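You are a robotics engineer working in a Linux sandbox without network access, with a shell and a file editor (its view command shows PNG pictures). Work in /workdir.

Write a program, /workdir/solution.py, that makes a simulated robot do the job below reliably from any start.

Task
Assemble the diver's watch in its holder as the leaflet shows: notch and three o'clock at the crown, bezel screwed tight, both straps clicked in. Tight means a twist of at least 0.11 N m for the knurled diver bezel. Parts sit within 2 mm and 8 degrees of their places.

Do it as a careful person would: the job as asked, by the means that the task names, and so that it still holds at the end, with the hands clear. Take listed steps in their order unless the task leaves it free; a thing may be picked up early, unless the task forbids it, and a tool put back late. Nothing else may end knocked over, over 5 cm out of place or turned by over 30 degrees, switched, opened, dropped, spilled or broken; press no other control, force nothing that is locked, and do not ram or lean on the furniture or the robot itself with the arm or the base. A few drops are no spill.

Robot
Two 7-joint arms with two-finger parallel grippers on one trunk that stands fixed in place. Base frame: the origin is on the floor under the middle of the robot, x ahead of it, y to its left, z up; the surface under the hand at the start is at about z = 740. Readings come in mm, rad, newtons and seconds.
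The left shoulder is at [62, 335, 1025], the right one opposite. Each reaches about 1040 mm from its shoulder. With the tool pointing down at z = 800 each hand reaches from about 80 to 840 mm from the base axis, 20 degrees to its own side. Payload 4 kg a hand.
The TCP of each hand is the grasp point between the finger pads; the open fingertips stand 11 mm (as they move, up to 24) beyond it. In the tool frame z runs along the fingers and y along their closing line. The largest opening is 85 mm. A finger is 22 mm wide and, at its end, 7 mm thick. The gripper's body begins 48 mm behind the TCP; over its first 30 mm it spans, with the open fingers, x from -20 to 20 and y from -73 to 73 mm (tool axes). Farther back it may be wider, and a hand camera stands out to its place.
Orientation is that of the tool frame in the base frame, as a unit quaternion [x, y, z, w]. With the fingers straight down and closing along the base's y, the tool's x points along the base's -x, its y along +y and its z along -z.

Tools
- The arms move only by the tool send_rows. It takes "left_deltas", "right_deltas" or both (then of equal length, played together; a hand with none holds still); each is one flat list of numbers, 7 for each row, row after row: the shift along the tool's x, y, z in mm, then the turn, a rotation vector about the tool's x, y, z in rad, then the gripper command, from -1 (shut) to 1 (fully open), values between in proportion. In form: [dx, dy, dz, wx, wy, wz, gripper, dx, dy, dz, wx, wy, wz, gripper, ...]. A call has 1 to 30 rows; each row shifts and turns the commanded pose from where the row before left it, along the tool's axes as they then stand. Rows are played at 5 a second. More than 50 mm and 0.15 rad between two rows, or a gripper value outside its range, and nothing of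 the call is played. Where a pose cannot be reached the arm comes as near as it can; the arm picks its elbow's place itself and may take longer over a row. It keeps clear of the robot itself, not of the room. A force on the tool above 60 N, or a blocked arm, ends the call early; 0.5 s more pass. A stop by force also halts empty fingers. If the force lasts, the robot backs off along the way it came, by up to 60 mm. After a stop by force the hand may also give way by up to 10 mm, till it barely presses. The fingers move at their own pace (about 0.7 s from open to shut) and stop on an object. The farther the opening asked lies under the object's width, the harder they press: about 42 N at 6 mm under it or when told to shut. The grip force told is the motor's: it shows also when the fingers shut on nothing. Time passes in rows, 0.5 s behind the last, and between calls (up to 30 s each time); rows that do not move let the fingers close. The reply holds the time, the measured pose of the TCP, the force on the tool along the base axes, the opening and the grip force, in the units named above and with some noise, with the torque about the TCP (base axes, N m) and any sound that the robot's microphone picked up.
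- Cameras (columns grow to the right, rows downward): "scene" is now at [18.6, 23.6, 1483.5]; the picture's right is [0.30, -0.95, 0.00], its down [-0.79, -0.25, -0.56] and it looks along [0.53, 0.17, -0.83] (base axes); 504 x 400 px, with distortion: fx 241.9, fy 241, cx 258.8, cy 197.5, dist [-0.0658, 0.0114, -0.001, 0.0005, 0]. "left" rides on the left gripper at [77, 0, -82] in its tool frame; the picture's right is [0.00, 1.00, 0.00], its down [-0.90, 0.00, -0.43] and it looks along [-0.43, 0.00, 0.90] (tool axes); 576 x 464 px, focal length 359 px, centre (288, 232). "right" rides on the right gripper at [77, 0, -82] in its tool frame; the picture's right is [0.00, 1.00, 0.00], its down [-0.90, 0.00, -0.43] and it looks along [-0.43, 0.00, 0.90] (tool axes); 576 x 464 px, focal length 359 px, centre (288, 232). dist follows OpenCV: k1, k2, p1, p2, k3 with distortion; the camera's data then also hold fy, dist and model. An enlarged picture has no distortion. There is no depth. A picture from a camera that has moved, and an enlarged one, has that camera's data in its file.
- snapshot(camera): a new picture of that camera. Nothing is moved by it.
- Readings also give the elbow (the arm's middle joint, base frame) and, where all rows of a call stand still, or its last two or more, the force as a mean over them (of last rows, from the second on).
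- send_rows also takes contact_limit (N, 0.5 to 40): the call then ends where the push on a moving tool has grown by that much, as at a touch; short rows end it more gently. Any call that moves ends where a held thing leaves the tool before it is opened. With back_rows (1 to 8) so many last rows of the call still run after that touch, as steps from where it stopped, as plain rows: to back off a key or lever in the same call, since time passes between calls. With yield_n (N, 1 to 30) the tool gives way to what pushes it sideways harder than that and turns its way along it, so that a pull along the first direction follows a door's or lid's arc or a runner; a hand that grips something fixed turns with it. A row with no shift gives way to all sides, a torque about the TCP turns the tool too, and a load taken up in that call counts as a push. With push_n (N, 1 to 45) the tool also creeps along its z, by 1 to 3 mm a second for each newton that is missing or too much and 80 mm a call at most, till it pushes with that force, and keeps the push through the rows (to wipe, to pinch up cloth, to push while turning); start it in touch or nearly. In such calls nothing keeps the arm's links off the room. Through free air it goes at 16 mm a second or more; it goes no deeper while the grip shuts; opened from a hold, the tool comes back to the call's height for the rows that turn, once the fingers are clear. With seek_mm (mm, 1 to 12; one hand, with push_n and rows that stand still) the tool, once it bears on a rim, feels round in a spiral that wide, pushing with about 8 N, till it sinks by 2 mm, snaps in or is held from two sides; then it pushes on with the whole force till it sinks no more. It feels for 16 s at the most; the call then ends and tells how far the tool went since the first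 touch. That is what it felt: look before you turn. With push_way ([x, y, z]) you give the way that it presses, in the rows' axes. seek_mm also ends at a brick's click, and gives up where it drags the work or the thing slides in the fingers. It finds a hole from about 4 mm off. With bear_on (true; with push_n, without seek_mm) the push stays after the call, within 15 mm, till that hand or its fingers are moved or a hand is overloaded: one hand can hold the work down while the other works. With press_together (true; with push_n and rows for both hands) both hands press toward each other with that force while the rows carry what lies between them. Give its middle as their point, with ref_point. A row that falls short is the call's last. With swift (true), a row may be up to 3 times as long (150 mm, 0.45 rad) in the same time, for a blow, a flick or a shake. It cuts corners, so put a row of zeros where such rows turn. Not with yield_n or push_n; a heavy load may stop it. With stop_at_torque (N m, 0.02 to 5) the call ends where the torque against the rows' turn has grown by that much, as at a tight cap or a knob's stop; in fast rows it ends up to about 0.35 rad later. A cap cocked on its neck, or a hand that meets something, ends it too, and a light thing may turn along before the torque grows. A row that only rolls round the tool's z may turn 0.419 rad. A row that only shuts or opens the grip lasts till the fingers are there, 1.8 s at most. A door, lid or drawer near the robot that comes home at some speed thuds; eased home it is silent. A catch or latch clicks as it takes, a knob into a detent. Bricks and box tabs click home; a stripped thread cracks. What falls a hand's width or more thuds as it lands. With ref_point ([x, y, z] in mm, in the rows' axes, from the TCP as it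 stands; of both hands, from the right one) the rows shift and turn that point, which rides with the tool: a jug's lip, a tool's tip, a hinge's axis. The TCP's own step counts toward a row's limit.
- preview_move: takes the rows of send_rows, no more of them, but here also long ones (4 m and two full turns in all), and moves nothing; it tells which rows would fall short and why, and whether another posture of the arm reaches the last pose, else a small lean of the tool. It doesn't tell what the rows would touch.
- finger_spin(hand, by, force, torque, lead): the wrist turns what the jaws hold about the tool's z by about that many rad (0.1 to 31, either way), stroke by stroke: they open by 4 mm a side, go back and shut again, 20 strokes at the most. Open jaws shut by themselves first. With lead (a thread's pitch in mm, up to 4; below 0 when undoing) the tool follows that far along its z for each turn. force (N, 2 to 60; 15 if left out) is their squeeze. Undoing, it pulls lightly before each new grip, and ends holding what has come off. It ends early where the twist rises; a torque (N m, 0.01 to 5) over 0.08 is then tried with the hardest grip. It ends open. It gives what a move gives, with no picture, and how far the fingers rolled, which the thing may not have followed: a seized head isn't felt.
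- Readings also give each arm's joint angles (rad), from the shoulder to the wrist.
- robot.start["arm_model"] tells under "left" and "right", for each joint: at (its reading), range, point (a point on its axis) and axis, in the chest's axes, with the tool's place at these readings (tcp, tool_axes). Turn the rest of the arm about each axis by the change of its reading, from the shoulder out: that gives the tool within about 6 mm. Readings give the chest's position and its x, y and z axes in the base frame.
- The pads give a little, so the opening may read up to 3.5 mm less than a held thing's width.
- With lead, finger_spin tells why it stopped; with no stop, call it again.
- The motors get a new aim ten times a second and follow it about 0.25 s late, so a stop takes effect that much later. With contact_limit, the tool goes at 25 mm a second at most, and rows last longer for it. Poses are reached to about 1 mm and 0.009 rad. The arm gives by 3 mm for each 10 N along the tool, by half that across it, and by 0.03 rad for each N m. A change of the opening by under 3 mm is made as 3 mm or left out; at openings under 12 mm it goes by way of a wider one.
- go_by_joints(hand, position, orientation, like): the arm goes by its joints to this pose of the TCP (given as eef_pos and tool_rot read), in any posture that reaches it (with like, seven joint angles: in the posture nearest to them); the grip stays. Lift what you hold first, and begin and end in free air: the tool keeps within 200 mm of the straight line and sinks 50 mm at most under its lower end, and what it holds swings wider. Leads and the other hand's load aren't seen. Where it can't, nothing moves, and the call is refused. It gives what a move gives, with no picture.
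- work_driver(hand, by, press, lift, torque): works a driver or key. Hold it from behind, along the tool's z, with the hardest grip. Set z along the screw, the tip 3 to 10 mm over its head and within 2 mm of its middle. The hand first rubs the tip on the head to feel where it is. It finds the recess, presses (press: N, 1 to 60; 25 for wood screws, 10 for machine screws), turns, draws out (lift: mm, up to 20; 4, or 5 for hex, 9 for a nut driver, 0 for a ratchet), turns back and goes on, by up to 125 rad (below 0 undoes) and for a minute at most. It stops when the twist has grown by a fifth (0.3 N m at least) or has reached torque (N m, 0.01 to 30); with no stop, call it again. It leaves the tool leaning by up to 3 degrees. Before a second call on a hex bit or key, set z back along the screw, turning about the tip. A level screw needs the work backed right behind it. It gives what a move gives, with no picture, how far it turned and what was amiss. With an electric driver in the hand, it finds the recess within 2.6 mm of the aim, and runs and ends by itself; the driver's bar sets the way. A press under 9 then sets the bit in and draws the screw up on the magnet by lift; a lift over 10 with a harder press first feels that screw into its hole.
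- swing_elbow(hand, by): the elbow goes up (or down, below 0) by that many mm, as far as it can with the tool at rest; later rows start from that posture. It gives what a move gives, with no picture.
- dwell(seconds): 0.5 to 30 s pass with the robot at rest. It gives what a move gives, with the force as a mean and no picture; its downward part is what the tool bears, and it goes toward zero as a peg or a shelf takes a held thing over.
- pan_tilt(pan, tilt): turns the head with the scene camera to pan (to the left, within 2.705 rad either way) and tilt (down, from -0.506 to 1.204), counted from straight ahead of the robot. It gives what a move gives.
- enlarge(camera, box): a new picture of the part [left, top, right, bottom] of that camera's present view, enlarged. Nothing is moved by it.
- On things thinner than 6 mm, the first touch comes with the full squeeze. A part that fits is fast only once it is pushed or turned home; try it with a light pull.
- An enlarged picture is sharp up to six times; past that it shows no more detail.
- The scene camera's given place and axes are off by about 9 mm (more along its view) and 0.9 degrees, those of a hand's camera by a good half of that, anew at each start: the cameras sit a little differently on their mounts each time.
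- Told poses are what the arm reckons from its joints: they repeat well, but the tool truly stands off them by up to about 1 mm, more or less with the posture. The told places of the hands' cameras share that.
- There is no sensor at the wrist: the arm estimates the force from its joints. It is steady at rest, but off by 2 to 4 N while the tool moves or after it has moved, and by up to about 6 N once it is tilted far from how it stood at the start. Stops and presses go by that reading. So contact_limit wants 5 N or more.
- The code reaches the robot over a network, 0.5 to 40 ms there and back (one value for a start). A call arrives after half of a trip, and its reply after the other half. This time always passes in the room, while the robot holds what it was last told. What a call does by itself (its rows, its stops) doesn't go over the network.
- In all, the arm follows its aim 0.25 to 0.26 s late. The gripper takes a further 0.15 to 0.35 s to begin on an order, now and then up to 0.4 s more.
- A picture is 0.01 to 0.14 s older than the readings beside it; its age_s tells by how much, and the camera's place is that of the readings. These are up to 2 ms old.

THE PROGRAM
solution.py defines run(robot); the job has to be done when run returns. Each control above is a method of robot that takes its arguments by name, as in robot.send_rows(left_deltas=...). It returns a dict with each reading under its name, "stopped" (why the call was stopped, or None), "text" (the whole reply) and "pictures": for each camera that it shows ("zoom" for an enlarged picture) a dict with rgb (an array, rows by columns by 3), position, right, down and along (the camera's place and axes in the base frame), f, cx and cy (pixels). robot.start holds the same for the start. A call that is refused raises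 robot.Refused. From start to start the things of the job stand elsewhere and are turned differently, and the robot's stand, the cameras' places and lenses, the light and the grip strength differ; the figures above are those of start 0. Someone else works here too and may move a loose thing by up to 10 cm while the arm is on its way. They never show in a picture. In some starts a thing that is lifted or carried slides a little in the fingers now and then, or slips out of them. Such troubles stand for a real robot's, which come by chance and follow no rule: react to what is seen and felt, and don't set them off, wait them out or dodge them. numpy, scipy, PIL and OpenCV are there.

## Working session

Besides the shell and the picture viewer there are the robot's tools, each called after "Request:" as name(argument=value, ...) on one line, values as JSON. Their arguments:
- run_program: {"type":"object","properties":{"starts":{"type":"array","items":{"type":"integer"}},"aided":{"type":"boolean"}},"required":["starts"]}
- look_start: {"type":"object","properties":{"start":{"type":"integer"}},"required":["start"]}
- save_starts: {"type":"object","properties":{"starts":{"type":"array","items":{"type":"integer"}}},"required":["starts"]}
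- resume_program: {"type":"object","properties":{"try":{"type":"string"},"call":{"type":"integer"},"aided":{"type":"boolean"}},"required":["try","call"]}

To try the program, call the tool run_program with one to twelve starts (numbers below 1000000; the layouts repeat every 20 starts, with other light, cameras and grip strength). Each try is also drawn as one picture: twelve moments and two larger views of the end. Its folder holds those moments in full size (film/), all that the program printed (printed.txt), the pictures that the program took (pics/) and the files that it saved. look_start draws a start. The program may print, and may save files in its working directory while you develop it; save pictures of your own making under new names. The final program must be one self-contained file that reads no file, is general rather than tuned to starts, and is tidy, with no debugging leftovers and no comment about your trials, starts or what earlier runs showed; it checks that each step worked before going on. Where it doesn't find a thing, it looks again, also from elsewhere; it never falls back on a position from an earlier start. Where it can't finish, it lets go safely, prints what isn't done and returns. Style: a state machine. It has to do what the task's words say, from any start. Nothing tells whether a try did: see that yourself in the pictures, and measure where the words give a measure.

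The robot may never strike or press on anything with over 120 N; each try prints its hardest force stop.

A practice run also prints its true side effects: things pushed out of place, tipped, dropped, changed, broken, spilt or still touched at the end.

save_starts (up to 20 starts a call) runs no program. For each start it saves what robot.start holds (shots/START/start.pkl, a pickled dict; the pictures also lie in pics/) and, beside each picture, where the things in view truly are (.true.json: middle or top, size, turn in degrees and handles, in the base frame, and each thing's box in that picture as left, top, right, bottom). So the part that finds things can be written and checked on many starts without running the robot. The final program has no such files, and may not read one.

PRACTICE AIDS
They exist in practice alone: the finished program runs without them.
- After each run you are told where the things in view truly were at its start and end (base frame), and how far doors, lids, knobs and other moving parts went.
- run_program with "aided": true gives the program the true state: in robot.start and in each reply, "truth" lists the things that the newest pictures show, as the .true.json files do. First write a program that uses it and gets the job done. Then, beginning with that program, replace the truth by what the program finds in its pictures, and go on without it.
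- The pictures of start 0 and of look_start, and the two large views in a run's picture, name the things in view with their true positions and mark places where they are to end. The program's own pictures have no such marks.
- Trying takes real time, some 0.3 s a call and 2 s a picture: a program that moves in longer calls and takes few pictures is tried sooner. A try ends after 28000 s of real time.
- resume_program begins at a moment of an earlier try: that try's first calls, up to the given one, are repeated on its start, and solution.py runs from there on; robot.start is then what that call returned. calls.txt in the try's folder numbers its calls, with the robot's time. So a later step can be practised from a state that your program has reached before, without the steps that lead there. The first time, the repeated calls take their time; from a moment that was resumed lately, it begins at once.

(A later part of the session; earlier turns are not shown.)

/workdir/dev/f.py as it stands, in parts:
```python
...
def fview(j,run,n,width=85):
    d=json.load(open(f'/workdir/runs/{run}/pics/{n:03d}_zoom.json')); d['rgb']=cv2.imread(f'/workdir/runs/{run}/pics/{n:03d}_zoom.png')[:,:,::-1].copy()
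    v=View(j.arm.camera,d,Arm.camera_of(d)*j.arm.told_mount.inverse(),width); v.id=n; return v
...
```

Request:
run_program(starts=[282,283,284,285,286,287,288,289,290,291,292,293])

```text
start 282: the program ran to its end; ended at 936 s after 646 calls; force stops 0; side effects: none; picture: runs/095_start282/film.png
truly, at the start (base frame, mm): steel diver case middle [537.0, 247.0, 765.0], turned -93.0 degrees; notched casing ring middle [503.0, 322.0, 761.0], turned -93.0 degrees; blue dial movement middle [444.0, 251.0, 763.0], turned -93.0 degrees; stemmed diver crown middle [571.0, 78.0, 763.0], turned -74.0 degrees; orange dial ring middle [393.0, 327.0, 760.0], turned -93.0 degrees; thick diver crystal middle [354.0, 255.0, 761.0], turned -93.0 degrees; knurled diver bezel middle [592.0, 4.0, 763.0], turned -74.0 degrees; short diver strap middle [440.0, 35.0, 762.0], turned -74.0 degrees; long diver strap middle [457.0, -35.0, 761.0], turned -74.0 degrees; case parts board middle [451.0, 287.0, 750.0], turned -93.0 degrees; strap parts board middle [491.0, 12.0, 752.0], turned -74.0 degrees; clock battery middle [407.0, -227.0, 761.0], turned -90.0 degrees; rubber shaft washer middle [407.0, -305.0, 760.0], turned -90.0 degrees; washer board middle [407.0, -315.0, 750.0], turned -90.0 degrees
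truly, at the end (base frame, mm): steel diver case middle [520.0, 156.0, 770.0], turned -90.0 degrees; notched casing ring middle [520.0, 156.0, 768.0], turned -90.0 degrees; blue dial movement middle [520.0, 156.0, 769.0], turned -91.0 degrees; stemmed diver crown middle [520.0, 136.0, 768.0], turned -89.0 degrees; orange dial ring middle [520.0, 156.0, 773.0], turned -91.0 degrees; thick diver crystal middle [520.0, 156.0, 775.0], turned -92.0 degrees; knurled diver bezel middle [520.0, 156.0, 775.0], turned -123.0 degrees; short diver strap middle [589.0, 156.0, 769.0], turned -90.0 degrees; long diver strap middle [439.0, 157.0, 768.0], turned -91.0 degrees; strap parts board middle [491.0, 12.0, 752.0], turned -74.0 degrees; case parts board middle [452.0, 287.0, 750.0], turned -93.0 degrees; leaflet middle [836.0, 73.0, 873.0], turned -101.0 degrees; knurled shaft nut middle [407.0, -415.0, 762.0], turned -90.0 degrees; brass shaft washer middle [407.0, -360.0, 760.0], turned -90.0 degrees; rubber shaft washer middle [407.0, -305.0, 760.0], turned -90.0 degrees; washer board middle [407.0, -315.0, 750.0], turned -90.0 degrees
SET_ASIDE, long strap: stopped in row 10 (left hand): the force on the tool changed by as much as was asked; the commanded pose now lies on the row's line, as far along as the tool got
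The watch is assembled.

start 283: the program ran to its end; ended at 960 s after 708 calls; force stops 0; side effects: none; picture: runs/095_start283/film.png
truly, at the start (base frame, mm): steel diver case middle [619.0, 285.0, 765.0], turned -96.0 degrees; notched casing ring middle [588.0, 362.0, 761.0], turned -96.0 degrees; blue dial movement middle [526.0, 294.0, 763.0], turned -96.0 degrees; stemmed diver crown middle [608.0, 32.0, 763.0], turned -101.0 degrees; orange dial ring middle [479.0, 373.0, 760.0], turned -96.0 degrees; thick diver crystal middle [437.0, 303.0, 761.0], turned -96.0 degrees; knurled diver bezel middle [592.0, -44.0, 763.0], turned -101.0 degrees; short diver strap middle [472.0, 54.0, 762.0], turned -101.0 degrees; long diver strap middle [455.0, -16.0, 761.0], turned -101.0 degrees; strap parts board middle [506.0, 10.0, 752.0], turned -101.0 degrees; case parts board middle [535.0, 330.0, 750.0], turned -96.0 degrees; clock battery middle [407.0, -227.0, 761.0], turned -90.0 degrees; blue dial pan middle [570.0, -330.0, 760.0], turned -90.0 degrees; rubber shaft washer middle [407.0, -305.0, 760.0], turned -90.0 degrees; dial rest middle [570.0, -330.0, 746.0], turned -90.0 degrees; washer board middle [407.0, -315.0, 750.0], turned -90.0 degrees
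truly, at the end (base frame, mm): steel diver case middle [520.0, 156.0, 770.0], turned -90.0 degrees; notched casing ring middle [520.0, 156.0, 768.0], turned -91.0 degrees; blue dial movement middle [520.0, 156.0, 769.0], turned -91.0 degrees; stemmed diver crown middle [520.0, 136.0, 768.0], turned -90.0 degrees; orange dial ring middle [520.0, 156.0, 773.0], turned -91.0 degrees; thick diver crystal middle [520.0, 156.0, 775.0], turned -90.0 degrees; knurled diver bezel middle [520.0, 156.0, 775.0], turned -120.0 degrees; short diver strap middle [589.0, 156.0, 769.0], turned -90.0 degrees; long diver strap middle [439.0, 157.0, 768.0], turned -91.0 degrees; strap parts board middle [506.0, 10.0, 752.0], turned -101.0 degrees; case parts board middle [535.0, 330.0, 750.0], turned -96.0 degrees; blue dial pan middle [570.0, -330.0, 760.0], turned -90.0 degrees; dial rest middle [570.0, -330.0, 746.0], turned -90.0 degrees; knurled shaft nut middle [407.0, -415.0, 762.0], turned -90.0 degrees; brass shaft washer middle [407.0, -360.0, 760.0], turned -90.0 degrees; rubber shaft washer middle [407.0, -305.0, 760.0], turned -90.0 degrees
SET_DOWN, case: stopped in row 5 (left hand): the held thing left the tool; the commanded pose is now the measured one
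CHECK, case: the case is not seated in the holder
The watch is assembled.

start 284: the program ran to its end; ended at 744 s after 540 calls; force stops 0; side effects: none; picture: runs/095_start284/film.png
truly, at the start (base frame, mm): steel diver case middle [665.0, 353.0, 765.0], turned -78.0 degrees; notched casing ring middle [612.0, 417.0, 761.0], turned -78.0 degrees; blue dial movement middle [574.0, 333.0, 763.0], turned -78.0 degrees; stemmed diver crown middle [626.0, 78.0, 763.0], turned -71.0 degrees; orange dial ring middle [504.0, 394.0, 760.0], turned -78.0 degrees; thick diver crystal middle [486.0, 314.0, 761.0], turned -78.0 degrees; knurled diver bezel middle [652.0, 5.0, 763.0], turned -71.0 degrees; short diver strap middle [498.0, 28.0, 762.0], turned -71.0 degrees; long diver strap middle [520.0, -41.0, 761.0], turned -71.0 degrees; clock battery middle [457.0, -177.0, 761.0], turned -90.0 degrees; strap parts board middle [550.0, 8.0, 752.0], turned -71.0 degrees; case parts board middle [571.0, 370.0, 750.0], turned -78.0 degrees; rubber shaft washer middle [457.0, -255.0, 760.0], turned -90.0 degrees; washer board middle [457.0, -265.0, 750.0], turned -90.0 degrees; brass shaft washer middle [457.0, -310.0, 760.0], turned -90.0 degrees
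truly, at the end (base frame, mm): steel diver case middle [570.0, 206.0, 770.0], turned -90.0 degrees; notched casing ring middle [571.0, 206.0, 768.0], turned -90.0 degrees; blue dial movement middle [570.0, 206.0, 769.0], turned -91.0 degrees; stemmed diver crown middle [570.0, 186.0, 768.0], turned -90.0 degrees; orange dial ring middle [570.0, 207.0, 773.0], turned -91.0 degrees; thick diver crystal middle [570.0, 207.0, 775.0], turned -90.0 degrees; knurled diver bezel middle [570.0, 206.0, 775.0], turned -126.0 degrees; short diver strap middle [639.0, 206.0, 769.0], turned -90.0 degrees; long diver strap middle [489.0, 206.0, 768.0], turned -90.0 degrees; case parts board middle [571.0, 370.0, 750.0], turned -78.0 degrees; strap parts board middle [550.0, 8.0, 752.0], turned -71.0 degrees; knurled shaft nut middle [457.0, -365.0, 762.0], turned -90.0 degrees; brass shaft washer middle [457.0, -310.0, 760.0], turned -90.0 degrees; rubber shaft washer middle [457.0, -255.0, 760.0], turned -90.0 degrees; leaflet middle [890.0, 162.0, 873.0], turned -100.0 degrees; washer board middle [457.0, -265.0, 750.0], turned -90.0 degrees
The watch is assembled.

start 285: the program ran to its end; ended at 782 s after 580 calls; force stops 0; side effects: none; picture: runs/095_start285/film.png
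truly, at the start (base frame, mm): steel diver case middle [626.0, 299.0, 765.0], turned -85.0 degrees; notched casing ring middle [582.0, 370.0, 761.0], turned -85.0 degrees; blue dial movement middle [534.0, 291.0, 763.0], turned -85.0 degrees; stemmed diver crown middle [594.0, 49.0, 763.0], turned -90.0 degrees; orange dial ring middle [472.0, 360.0, 760.0], turned -85.0 degrees; thick diver crystal middle [444.0, 283.0, 761.0], turned -85.0 degrees; knurled diver bezel middle [595.0, -28.0, 763.0], turned -90.0 degrees; short diver strap middle [457.0, 43.0, 762.0], turned -90.0 degrees; long diver strap middle [455.0, -29.0, 761.0], turned -90.0 degrees; strap parts board middle [499.0, 8.0, 752.0], turned -90.0 degrees; clock battery middle [407.0, -177.0, 761.0], turned -90.0 degrees; rubber shaft washer middle [407.0, -255.0, 760.0], turned -90.0 degrees; case parts board middle [535.0, 327.0, 750.0], turned -85.0 degrees; washer board middle [407.0, -265.0, 750.0], turned -90.0 degrees; brass shaft washer middle [407.0, -310.0, 760.0], turned -90.0 degrees; blue dial pan middle [570.0, -280.0, 760.0], turned -90.0 degrees
truly, at the end (base frame, mm): steel diver case middle [520.0, 206.0, 770.0], turned -90.0 degrees; notched casing ring middle [520.0, 206.0, 768.0], turned -90.0 degrees; blue dial movement middle [520.0, 206.0, 769.0], turned -91.0 degrees; stemmed diver crown middle [520.0, 186.0, 768.0], turned -90.0 degrees; orange dial ring middle [520.0, 206.0, 773.0], turned -91.0 degrees; thick diver crystal middle [520.0, 206.0, 775.0], turned -87.0 degrees; knurled diver bezel middle [520.0, 206.0, 775.0], turned -117.0 degrees; short diver strap middle [589.0, 206.0, 769.0], turned -90.0 degrees; long diver strap middle [439.0, 205.0, 768.0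], turned -89.0 degrees; case parts board middle [535.0, 327.0, 750.0], turned -85.0 degrees; strap parts board middle [499.0, 8.0, 752.0], turned -90.0 degrees; knurled shaft nut middle [407.0, -365.0, 762.0], turned -90.0 degrees; brass shaft washer middle [407.0, -310.0, 760.0], turned -90.0 degrees; rubber shaft washer middle [407.0, -255.0, 760.0], turned -90.0 degrees; washer board middle [407.0, -265.0, 750.0], turned -90.0 degrees; leaflet middle [849.0, 244.0, 873.0], turned -82.0 degrees
LAY_ON, long strap: it catches on the case
LAY_ON, long strap: it catches on the case
The watch is assembled.

start 286: the program ran to its end; ended at 820 s after 629 calls; force stops 0; side effects: none; picture: runs/095_start286/film.png
truly, at the start (base frame, mm): steel diver case middle [552.0, 254.0, 765.0], turned -87.0 degrees; notched casing ring middle [510.0, 326.0, 761.0], turned -87.0 degrees; blue dial movement middle [459.0, 249.0, 763.0], turned -87.0 degrees; stemmed diver crown middle [563.0, 69.0, 763.0], turned -72.0 degrees; orange dial ring middle [400.0, 320.0, 760.0], turned -87.0 degrees; thick diver crystal middle [369.0, 244.0, 761.0], turned -87.0 degrees; knurled diver bezel middle [587.0, -5.0, 763.0], turned -72.0 degrees; short diver strap middle [434.0, 21.0, 762.0], turned -72.0 degrees; long diver strap middle [454.0, -48.0, 761.0], turned -72.0 degrees; case parts board middle [462.0, 285.0, 750.0], turned -87.0 degrees; strap parts board middle [486.0, 0.0, 752.0], turned -72.0 degrees; clock battery middle [407.0, -227.0, 761.0], turned -90.0 degrees; rubber shaft washer middle [407.0, -305.0, 760.0], turned -90.0 degrees; washer board middle [407.0, -315.0, 750.0], turned -90.0 degrees
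truly, at the end (base frame, mm): steel diver case middle [520.0, 156.0, 770.0], turned -90.0 degrees; notched casing ring middle [520.0, 156.0, 768.0], turned -90.0 degrees; blue dial movement middle [520.0, 156.0, 769.0], turned -89.0 degrees; stemmed diver crown middle [520.0, 136.0, 768.0], turned -90.0 degrees; orange dial ring middle [520.0, 156.0, 773.0], turned -89.0 degrees; thick diver crystal middle [520.0, 156.0, 775.0], turned -89.0 degrees; knurled diver bezel middle [520.0, 156.0, 775.0], turned -122.0 degrees; short diver strap middle [589.0, 156.0, 769.0], turned -90.0 degrees; long diver strap middle [438.0, 156.0, 768.0], turned -90.0 degrees; strap parts board middle [486.0, 0.0, 752.0], turned -72.0 degrees; case parts board middle [462.0, 285.0, 750.0], turned -87.0 degrees; knurled shaft nut middle [407.0, -415.0, 762.0], turned -90.0 degrees; brass shaft washer middle [407.0, -360.0, 760.0], turned -90.0 degrees; rubber shaft washer middle [407.0, -305.0, 760.0], turned -90.0 degrees; leaflet middle [831.0, 51.0, 873.0], turned -80.0 degrees; washer board middle [407.0, -315.0, 750.0], turned -90.0 degrees
The watch is assembled.

start 287: the program ran to its end; ended at 843 s after 633 calls; force stops 0; side effects: none; picture: runs/095_start287/film.png
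truly, at the start (base frame, mm): steel diver case middle [613.0, 391.0, 765.0], turned -81.0 degrees; notched casing ring middle [564.0, 458.0, 761.0], turned -81.0 degrees; blue dial movement middle [521.0, 376.0, 763.0], turned -81.0 degrees; orange dial ring middle [455.0, 441.0, 760.0], turned -81.0 degrees; thick diver crystal middle [432.0, 362.0, 761.0], turned -81.0 degrees; knurled diver bezel middle [646.0, 116.0, 763.0], turned -72.0 degrees; short diver strap middle [493.0, 141.0, 762.0], turned -72.0 degrees; long diver strap middle [513.0, 72.0, 761.0], turned -72.0 degrees; case parts board middle [520.0, 412.0, 750.0], turned -81.0 degrees; clock battery middle [407.0, -127.0, 761.0], turned -90.0 degrees; strap parts board middle [544.0, 120.0, 752.0], turned -72.0 degrees; rubber shaft washer middle [407.0, -205.0, 760.0], turned -90.0 degrees; washer board middle [407.0, -215.0, 750.0], turned -90.0 degrees; brass shaft washer middle [407.0, -260.0, 760.0], turned -90.0 degrees
truly, at the end (base frame, mm): steel diver case middle [520.0, 256.0, 770.0], turned -90.0 degrees; notched casing ring middle [520.0, 256.0, 768.0], turned -91.0 degrees; blue dial movement middle [520.0, 256.0, 769.0], turned -91.0 degrees; stemmed diver crown middle [520.0, 236.0, 768.0], turned -90.0 degrees; orange dial ring middle [520.0, 256.0, 773.0], turned -92.0 degrees; thick diver crystal middle [520.0, 256.0, 775.0], turned -92.0 degrees; knurled diver bezel middle [520.0, 256.0, 775.0], turned -104.0 degrees; short diver strap middle [589.0, 256.0, 769.0], turned -90.0 degrees; long diver strap middle [439.0, 256.0, 768.0], turned -90.0 degrees; strap parts board middle [544.0, 120.0, 752.0], turned -72.0 degrees; case parts board middle [520.0, 412.0, 750.0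], turned -81.0 degrees; leaflet middle [825.0, 178.0, 873.0], turned -87.0 degrees; knurled shaft nut middle [407.0, -315.0, 762.0], turned -90.0 degrees; brass shaft washer middle [407.0, -260.0, 760.0], turned -90.0 degrees; rubber shaft washer middle [407.0, -205.0, 760.0], turned -90.0 degrees; washer board middle [407.0, -215.0, 750.0], turned -90.0 degrees
The watch is assembled.

start 288: the program ran to its end; ended at 794 s after 556 calls; force stops 0; side effects: none; picture: runs/095_start288/film.png
truly, at the start (base frame, mm): steel diver case middle [664.0, 270.0, 765.0], turned -90.0 degrees; notched casing ring middle [627.0, 344.0, 761.0], turned -90.0 degrees; blue dial movement middle [571.0, 270.0, 763.0], turned -90.0 degrees; stemmed diver crown middle [694.0, -19.0, 763.0], turned -113.0 degrees; orange dial ring middle [517.0, 344.0, 760.0], turned -90.0 degrees; thick diver crystal middle [481.0, 270.0, 761.0], turned -90.0 degrees; knurled diver bezel middle [663.0, -90.0, 763.0], turned -113.0 degrees; short diver strap middle [565.0, 31.0, 762.0], turned -113.0 degrees; long diver strap middle [534.0, -34.0, 761.0], turned -113.0 degrees; case parts board middle [577.0, 306.0, 750.0], turned -90.0 degrees; clock battery middle [507.0, -227.0, 761.0], turned -90.0 degrees; strap parts board middle [590.0, -19.0, 752.0], turned -113.0 degrees; rubber shaft washer middle [507.0, -305.0, 760.0], turned -90.0 degrees; washer board middle [507.0, -315.0, 750.0], turned -90.0 degrees; brass shaft washer middle [507.0, -360.0, 760.0], turned -90.0 degrees; knurled shaft nut middle [507.0, -415.0, 762.0], turned -90.0 degrees
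truly, at the end (base frame, mm): steel diver case middle [620.0, 156.0, 770.0], turned -90.0 degrees; notched casing ring middle [620.0, 156.0, 768.0], turned -90.0 degrees; blue dial movement middle [620.0, 156.0, 769.0], turned -90.0 degrees; stemmed diver crown middle [620.0, 137.0, 768.0], turned -89.0 degrees; orange dial ring middle [620.0, 156.0, 773.0], turned -90.0 degrees; thick diver crystal middle [620.0, 156.0, 775.0], turned -91.0 degrees; knurled diver bezel middle [620.0, 156.0, 775.0], turned 159.0 degrees; short diver strap middle [689.0, 156.0, 769.0], turned -90.0 degrees; long diver strap middle [538.0, 156.0, 768.0], turned -90.0 degrees; case parts board middle [577.0, 306.0, 750.0], turned -90.0 degrees; strap parts board middle [590.0, -19.0, 752.0], turned -113.0 degrees; knurled shaft nut middle [507.0, -415.0, 762.0], turned -90.0 degrees; brass shaft washer middle [507.0, -360.0, 760.0], turned -90.0 degrees; rubber shaft washer middle [507.0, -305.0, 760.0], turned -90.0 degrees; washer board middle [507.0, -315.0, 750.0], turned -90.0 degrees; leaflet middle [942.0, 45.0, 873.0], turned -89.0 degrees
The watch is assembled.

start 289: the program ran to its end; ended at 780 s after 583 calls; force stops 0; side effects: none; picture: runs/095_start289/film.png
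truly, at the start (base frame, mm): steel diver case middle [500.0, 236.0, 765.0], turned -120.0 degrees; notched casing ring middle [504.0, 319.0, 761.0], turned -120.0 degrees; blue dial movement middle [420.0, 283.0, 763.0], turned -120.0 degrees; stemmed diver crown middle [543.0, 83.0, 763.0], turned -81.0 degrees; orange dial ring middle [409.0, 374.0, 760.0], turned -120.0 degrees; thick diver crystal middle [342.0, 328.0, 761.0], turned -120.0 degrees; knurled diver bezel middle [555.0, 6.0, 763.0], turned -81.0 degrees; short diver strap middle [408.0, 56.0, 762.0], turned -81.0 degrees; long diver strap middle [416.0, -15.0, 761.0], turned -81.0 degrees; strap parts board middle [455.0, 27.0, 752.0], turned -81.0 degrees; case parts board middle [442.0, 311.0, 750.0], turned -120.0 degrees; clock battery middle [307.0, -227.0, 761.0], turned -90.0 degrees; rubber shaft washer middle [307.0, -305.0, 760.0], turned -90.0 degrees
truly, at the end (base frame, mm): steel diver case middle [420.0, 156.0, 770.0], turned -90.0 degrees; notched casing ring middle [420.0, 156.0, 768.0], turned -91.0 degrees; blue dial movement middle [420.0, 156.0, 769.0], turned -90.0 degrees; stemmed diver crown middle [420.0, 136.0, 768.0], turned -90.0 degrees; orange dial ring middle [420.0, 156.0, 773.0], turned -93.0 degrees; thick diver crystal middle [420.0, 156.0, 775.0], turned -91.0 degrees; knurled diver bezel middle [420.0, 156.0, 775.0], turned -123.0 degrees; short diver strap middle [489.0, 156.0, 769.0], turned -90.0 degrees; long diver strap middle [339.0, 156.0, 768.0], turned -90.0 degrees; strap parts board middle [455.0, 27.0, 752.0], turned -81.0 degrees; case parts board middle [442.0, 311.0, 750.0], turned -120.0 degrees; knurled shaft nut middle [307.0, -415.0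, 762.0], turned -90.0 degrees; brass shaft washer middle [307.0, -360.0, 760.0], turned -90.0 degrees; rubber shaft washer middle [307.0, -305.0, 760.0], turned -90.0 degrees; blue dial pan middle [470.0, -330.0, 760.0], turned -90.0 degrees; washer board middle [307.0, -315.0, 750.0], turned -90.0 degrees
The watch is assembled.

start 290: the program ran to its end; ended at 1013 s after 734 calls; force stops 0; side effects: none; picture: runs/095_start290/film.png
truly, at the start (base frame, mm): steel diver case middle [679.0, 284.0, 765.0], turned -94.0 degrees; notched casing ring middle [647.0, 360.0, 761.0], turned -94.0 degrees; blue dial movement middle [586.0, 291.0, 763.0], turned -94.0 degrees; stemmed diver crown middle [692.0, 59.0, 763.0], turned -81.0 degrees; orange dial ring middle [537.0, 369.0, 760.0], turned -94.0 degrees; thick diver crystal middle [497.0, 298.0, 761.0], turned -94.0 degrees; knurled diver bezel middle [703.0, -18.0, 763.0], turned -81.0 degrees; short diver strap middle [557.0, 32.0, 762.0], turned -81.0 degrees; long diver strap middle [565.0, -39.0, 761.0], turned -81.0 degrees; clock battery middle [457.0, -227.0, 761.0], turned -90.0 degrees; case parts board middle [594.0, 326.0, 750.0], turned -94.0 degrees; strap parts board middle [604.0, 3.0, 752.0], turned -81.0 degrees; rubber shaft washer middle [457.0, -305.0, 760.0], turned -90.0 degrees; washer board middle [457.0, -315.0, 750.0], turned -90.0 degrees; brass shaft washer middle [457.0, -360.0, 760.0], turned -90.0 degrees; blue dial pan middle [620.0, -330.0, 760.0], turned -90.0 degrees
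truly, at the end (base frame, mm): steel diver case middle [570.0, 156.0, 770.0], turned -90.0 degrees; notched casing ring middle [570.0, 156.0, 768.0], turned -90.0 degrees; blue dial movement middle [570.0, 156.0, 769.0], turned -90.0 degrees; stemmed diver crown middle [570.0, 136.0, 768.0], turned -90.0 degrees; orange dial ring middle [570.0, 156.0, 773.0], turned -91.0 degrees; thick diver crystal middle [571.0, 156.0, 775.0], turned -92.0 degrees; knurled diver bezel middle [570.0, 156.0, 775.0], turned -178.0 degrees; short diver strap middle [639.0, 157.0, 769.0], turned -89.0 degrees; long diver strap middle [489.0, 156.0, 768.0], turned -90.0 degrees; strap parts board middle [604.0, 3.0, 752.0], turned -81.0 degrees; case parts board middle [594.0, 326.0, 750.0], turned -94.0 degrees; knurled shaft nut middle [457.0, -415.0, 762.0], turned -90.0 degrees; brass shaft washer middle [457.0, -360.0, 760.0], turned -90.0 degrees; rubber shaft washer middle [457.0, -305.0, 760.0], turned -90.0 degrees; washer board middle [457.0, -315.0, 750.0], turned -90.0 degrees; leaflet middle [893.0, 245.0, 873.0], turned -99.0 degrees
SET_DOWN, case: stopped in row 5 (left hand): the held thing left the tool; the commanded pose is now the measured one
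CHECK, case: the case is not seated in the holder
REVIEW, watch: the crown is not at its seat
The watch is assembled.

start 291: the program ran to its end; ended at 808 s after 606 calls; force stops 0; side effects: none; picture: runs/095_start291/film.png
truly, at the start (base frame, mm): steel diver case middle [534.0, 264.0, 765.0], turned -88.0 degrees; notched casing ring middle [493.0, 336.0, 761.0], turned -88.0 degrees; blue dial movement middle [441.0, 260.0, 763.0], turned -88.0 degrees; stemmed diver crown middle [555.0, 79.0, 763.0], turned -87.0 degrees; orange dial ring middle [383.0, 332.0, 760.0], turned -88.0 degrees; thick diver crystal middle [351.0, 257.0, 761.0], turned -88.0 degrees; knurled diver bezel middle [559.0, 1.0, 763.0], turned -87.0 degrees; short diver strap middle [418.0, 66.0, 762.0], turned -87.0 degrees; long diver strap middle [419.0, -6.0, 761.0], turned -87.0 degrees; strap parts board middle [462.0, 33.0, 752.0], turned -87.0 degrees; clock battery middle [357.0, -227.0, 761.0], turned -90.0 degrees; case parts board middle [445.0, 296.0, 750.0], turned -88.0 degrees; rubber shaft washer middle [357.0, -305.0, 760.0], turned -90.0 degrees; washer board middle [357.0, -315.0, 750.0], turned -90.0 degrees; brass shaft washer middle [357.0, -360.0, 760.0], turned -90.0 degrees; blue dial pan middle [520.0, -330.0, 760.0], turned -90.0 degrees
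truly, at the end (base frame, mm): steel diver case middle [470.0, 156.0, 770.0], turned -90.0 degrees; notched casing ring middle [470.0, 156.0, 768.0], turned -90.0 degrees; blue dial movement middle [470.0, 156.0, 769.0], turned -92.0 degrees; stemmed diver crown middle [470.0, 136.0, 768.0], turned -89.0 degrees; orange dial ring middle [470.0, 156.0, 773.0], turned -92.0 degrees; thick diver crystal middle [470.0, 156.0, 775.0], turned -93.0 degrees; knurled diver bezel middle [470.0, 156.0, 775.0], turned -134.0 degrees; short diver strap middle [539.0, 156.0, 769.0], turned -90.0 degrees; long diver strap middle [389.0, 157.0, 768.0], turned -90.0 degrees; strap parts board middle [462.0, 33.0, 752.0], turned -87.0 degrees; case parts board middle [445.0, 296.0, 750.0], turned -88.0 degrees; knurled shaft nut middle [357.0, -415.0, 762.0], turned -90.0 degrees; brass shaft washer middle [357.0, -360.0, 760.0], turned -90.0 degrees; rubber shaft washer middle [357.0, -305.0, 760.0], turned -90.0 degrees; washer board middle [357.0, -315.0, 750.0], turned -90.0 degrees; clock battery middle [357.0, -227.0, 761.0], turned -90.0 degrees
The watch is assembled.

start 292: the program ran to its end; ended at 816 s after 613 calls; force stops 0; side effects: none; picture: runs/095_start292/film.png
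truly, at the start (base frame, mm): steel diver case middle [548.0, 285.0, 765.0], turned -85.0 degrees; notched casing ring middle [503.0, 356.0, 761.0], turned -85.0 degrees; blue dial movement middle [456.0, 277.0, 763.0], turned -85.0 degrees; stemmed diver crown middle [548.0, -8.0, 763.0], turned -114.0 degrees; orange dial ring middle [394.0, 345.0, 760.0], turned -85.0 degrees; thick diver crystal middle [366.0, 268.0, 761.0], turned -85.0 degrees; knurled diver bezel middle [517.0, -79.0, 763.0], turned -114.0 degrees; short diver strap middle [420.0, 42.0, 762.0], turned -114.0 degrees; long diver strap middle [388.0, -23.0, 761.0], turned -114.0 degrees; case parts board middle [457.0, 313.0, 750.0], turned -85.0 degrees; strap parts board middle [444.0, -8.0, 752.0], turned -114.0 degrees; clock battery middle [307.0, -227.0, 761.0], turned -90.0 degrees; rubber shaft washer middle [307.0, -305.0, 760.0], turned -90.0 degrees; washer board middle [307.0, -315.0, 750.0], turned -90.0 degrees; blue dial pan middle [470.0, -330.0, 760.0], turned -90.0 degrees
truly, at the end (base frame, mm): steel diver case middle [420.0, 156.0, 770.0], turned -90.0 degrees; notched casing ring middle [420.0, 156.0, 768.0], turned -91.0 degrees; blue dial movement middle [420.0, 156.0, 769.0], turned -90.0 degrees; stemmed diver crown middle [420.0, 136.0, 768.0], turned -90.0 degrees; orange dial ring middle [420.0, 157.0, 773.0], turned -90.0 degrees; thick diver crystal middle [420.0, 156.0, 775.0], turned -92.0 degrees; knurled diver bezel middle [420.0, 156.0, 775.0], turned -120.0 degrees; short diver strap middle [489.0, 157.0, 769.0], turned -89.0 degrees; long diver strap middle [338.0, 157.0, 768.0], turned -91.0 degrees; strap parts board middle [444.0, -8.0, 752.0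], turned -114.0 degrees; case parts board middle [457.0, 313.0, 750.0], turned -85.0 degrees; knurled shaft nut middle [307.0, -415.0, 762.0], turned -90.0 degrees; brass shaft washer middle [307.0, -360.0, 760.0], turned -90.0 degrees; rubber shaft washer middle [307.0, -305.0, 760.0], turned -90.0 degrees; blue dial pan middle [470.0, -330.0, 760.0], turned -90.0 degrees; leaflet middle [745.0, 198.0, 873.0], turned -92.0 degrees
The watch is assembled.

start 293: the program ran to its end; ended at 1028 s after 765 calls; force stops 0; side effects: none; picture: runs/095_start293/film.png
truly, at the start (base frame, mm): steel diver case middle [615.0, 306.0, 765.0], turned -105.0 degrees; notched casing ring middle [598.0, 387.0, 761.0], turned -105.0 degrees; blue dial movement middle [525.0, 330.0, 763.0], turned -105.0 degrees; stemmed diver crown middle [609.0, 28.0, 763.0], turned -110.0 degrees; orange dial ring middle [492.0, 416.0, 760.0], turned -105.0 degrees; thick diver crystal middle [438.0, 354.0, 761.0], turned -105.0 degrees; knurled diver bezel middle [582.0, -45.0, 763.0], turned -110.0 degrees; short diver strap middle [477.0, 69.0, 762.0], turned -110.0 degrees; long diver strap middle [451.0, 2.0, 761.0], turned -110.0 degrees; strap parts board middle [505.0, 21.0, 752.0], turned -110.0 degrees; clock battery middle [407.0, -177.0, 761.0], turned -90.0 degrees; case parts board middle [540.0, 364.0, 750.0], turned -105.0 degrees; rubber shaft washer middle [407.0, -255.0, 760.0], turned -90.0 degrees; washer board middle [407.0, -265.0, 750.0], turned -90.0 degrees; blue dial pan middle [570.0, -280.0, 760.0], turned -90.0 degrees; knurled shaft nut middle [407.0, -365.0, 762.0], turned -90.0 degrees
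truly, at the end (base frame, mm): steel diver case middle [520.0, 206.0, 770.0], turned -90.0 degrees; notched casing ring middle [520.0, 206.0, 768.0], turned -90.0 degrees; blue dial movement middle [520.0, 206.0, 769.0], turned -90.0 degrees; stemmed diver crown middle [520.0, 187.0, 768.0], turned -90.0 degrees; orange dial ring middle [520.0, 206.0, 773.0], turned -91.0 degrees; thick diver crystal middle [520.0, 206.0, 775.0], turned -90.0 degrees; knurled diver bezel middle [520.0, 206.0, 775.0], turned -123.0 degrees; short diver strap middle [589.0, 207.0, 769.0], turned -89.0 degrees; long diver strap middle [439.0, 206.0, 768.0], turned -90.0 degrees; case parts board middle [540.0, 364.0, 750.0], turned -105.0 degrees; strap parts board middle [505.0, 21.0, 752.0], turned -110.0 degrees; knurled shaft nut middle [407.0, -365.0, 762.0], turned -90.0 degrees; brass shaft washer middle [407.0, -310.0, 760.0], turned -90.0 degrees; rubber shaft washer middle [407.0, -255.0, 760.0], turned -90.0 degrees; washer board middle [407.0, -265.0, 750.0], turned -90.0 degrees; leaflet middle [826.0, 262.0, 873.0], turned -92.0 degrees
SET_DOWN, case: stopped in row 5 (left hand): the held thing left the tool; the commanded pose is now the measured one
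CHECK, case: the case is not seated in the holder
The watch is assembled.
```

```bash
cd /workdir; md5sum solution.py runs/095_start282/solution.py; python3 - <<'EOF'
import glob,cv2,numpy as np
ims=[]
for d in sorted(glob.glob('/workdir/runs/095_*')):
    f=max(glob.glob(d+'/pics/*_zoom.png'),key=lambda f:int(f.split('/')[-1].split('_')[0]))
    im=cv2.resize(cv2.imread(f),(360,290)); cv2.putText(im,d[-3:],(5,20),0,0.7,(0,255,255),2); ims.append(im)
cv2.imwrite('/tmp/m.png',np.vstack([np.hstack(ims[i:i+4]) for i in range(0,12,4)]))
EOF
ls runs/095_start282/pics/*_zoom.png | sed 's/.*\///; s/_zoom.png//' | sort -n | tail -26 | tr '\n' ' '; tail -n 3 runs/095_start282/printed.txt
```

```text
47eddcb391cb8152173944594f55a899  solution.py
47eddcb391cb8152173944594f55a899  runs/095_start282/solution.py
482 495 497 523 525 537 539 543 545 573 575 592 594 607 621 623 648 650 665 667 676 678 690 693 695 697 SET_ASIDE, long strap: stopped in row 10 (left hand): the force on the tool changed by as much as was asked; the commanded pose now lies on the row's line, as far along as the tool got
The watch is assembled.
```

View /tmp/m.png

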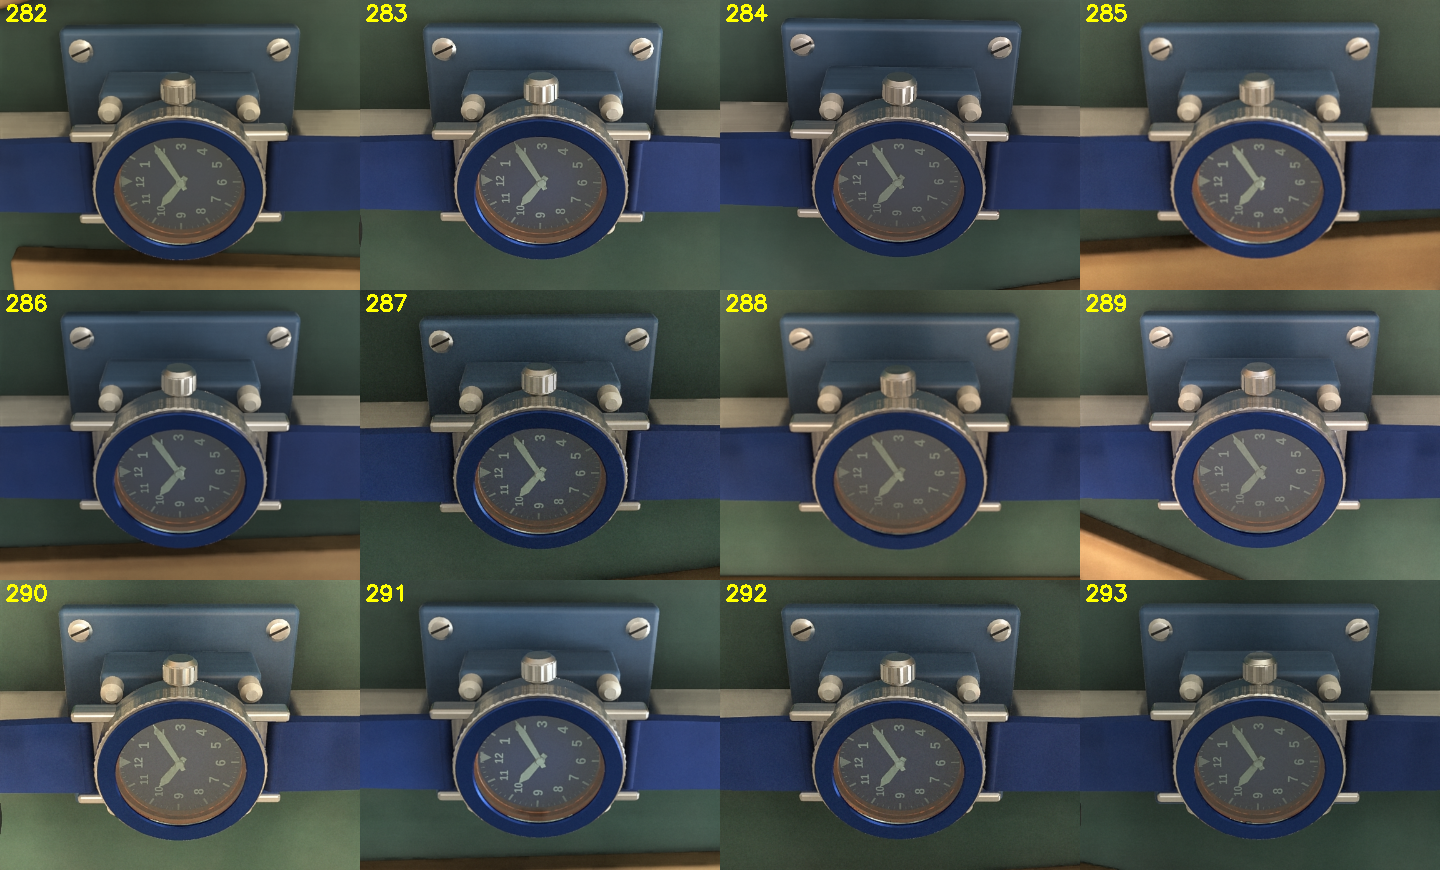

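```bash
cd /workdir; md5sum solution.py; wc -l solution.py; ls -d /tmp/src_095; diff -rq src /tmp/src_095; cat dev/build.sh; ls runs | tail -15
```

```text
47eddcb391cb8152173944594f55a899  solution.py
2052 solution.py
/tmp/src_095
#!/bin/bash
cd /workdir
if [ "$1" = final ]; then cat src/[a-e]_*.py > solution.py; else cat src/[a-e]_*.py src/z_debug.py > solution.py; [ -n "$1" ] && echo "$1" >> solution.py; fi
python3 -m py_compile solution.py && wc -l solution.py
094_start177
094_start178
094_start179
095_start282
095_start283
095_start284
095_start285
095_start286
095_start287
095_start288
095_start289
095_start290
095_start291
095_start292
095_start293
```

```bash
cd /workdir; cat runs/095_start282/printed.txt | tail -60
```

```text
SET_ASIDE, long strap: stopped in row 10 (left hand): the force on the tool changed by as much as was asked; the commanded pose now lies on the row's line, as far along as the tool got
The watch is assembled.
```

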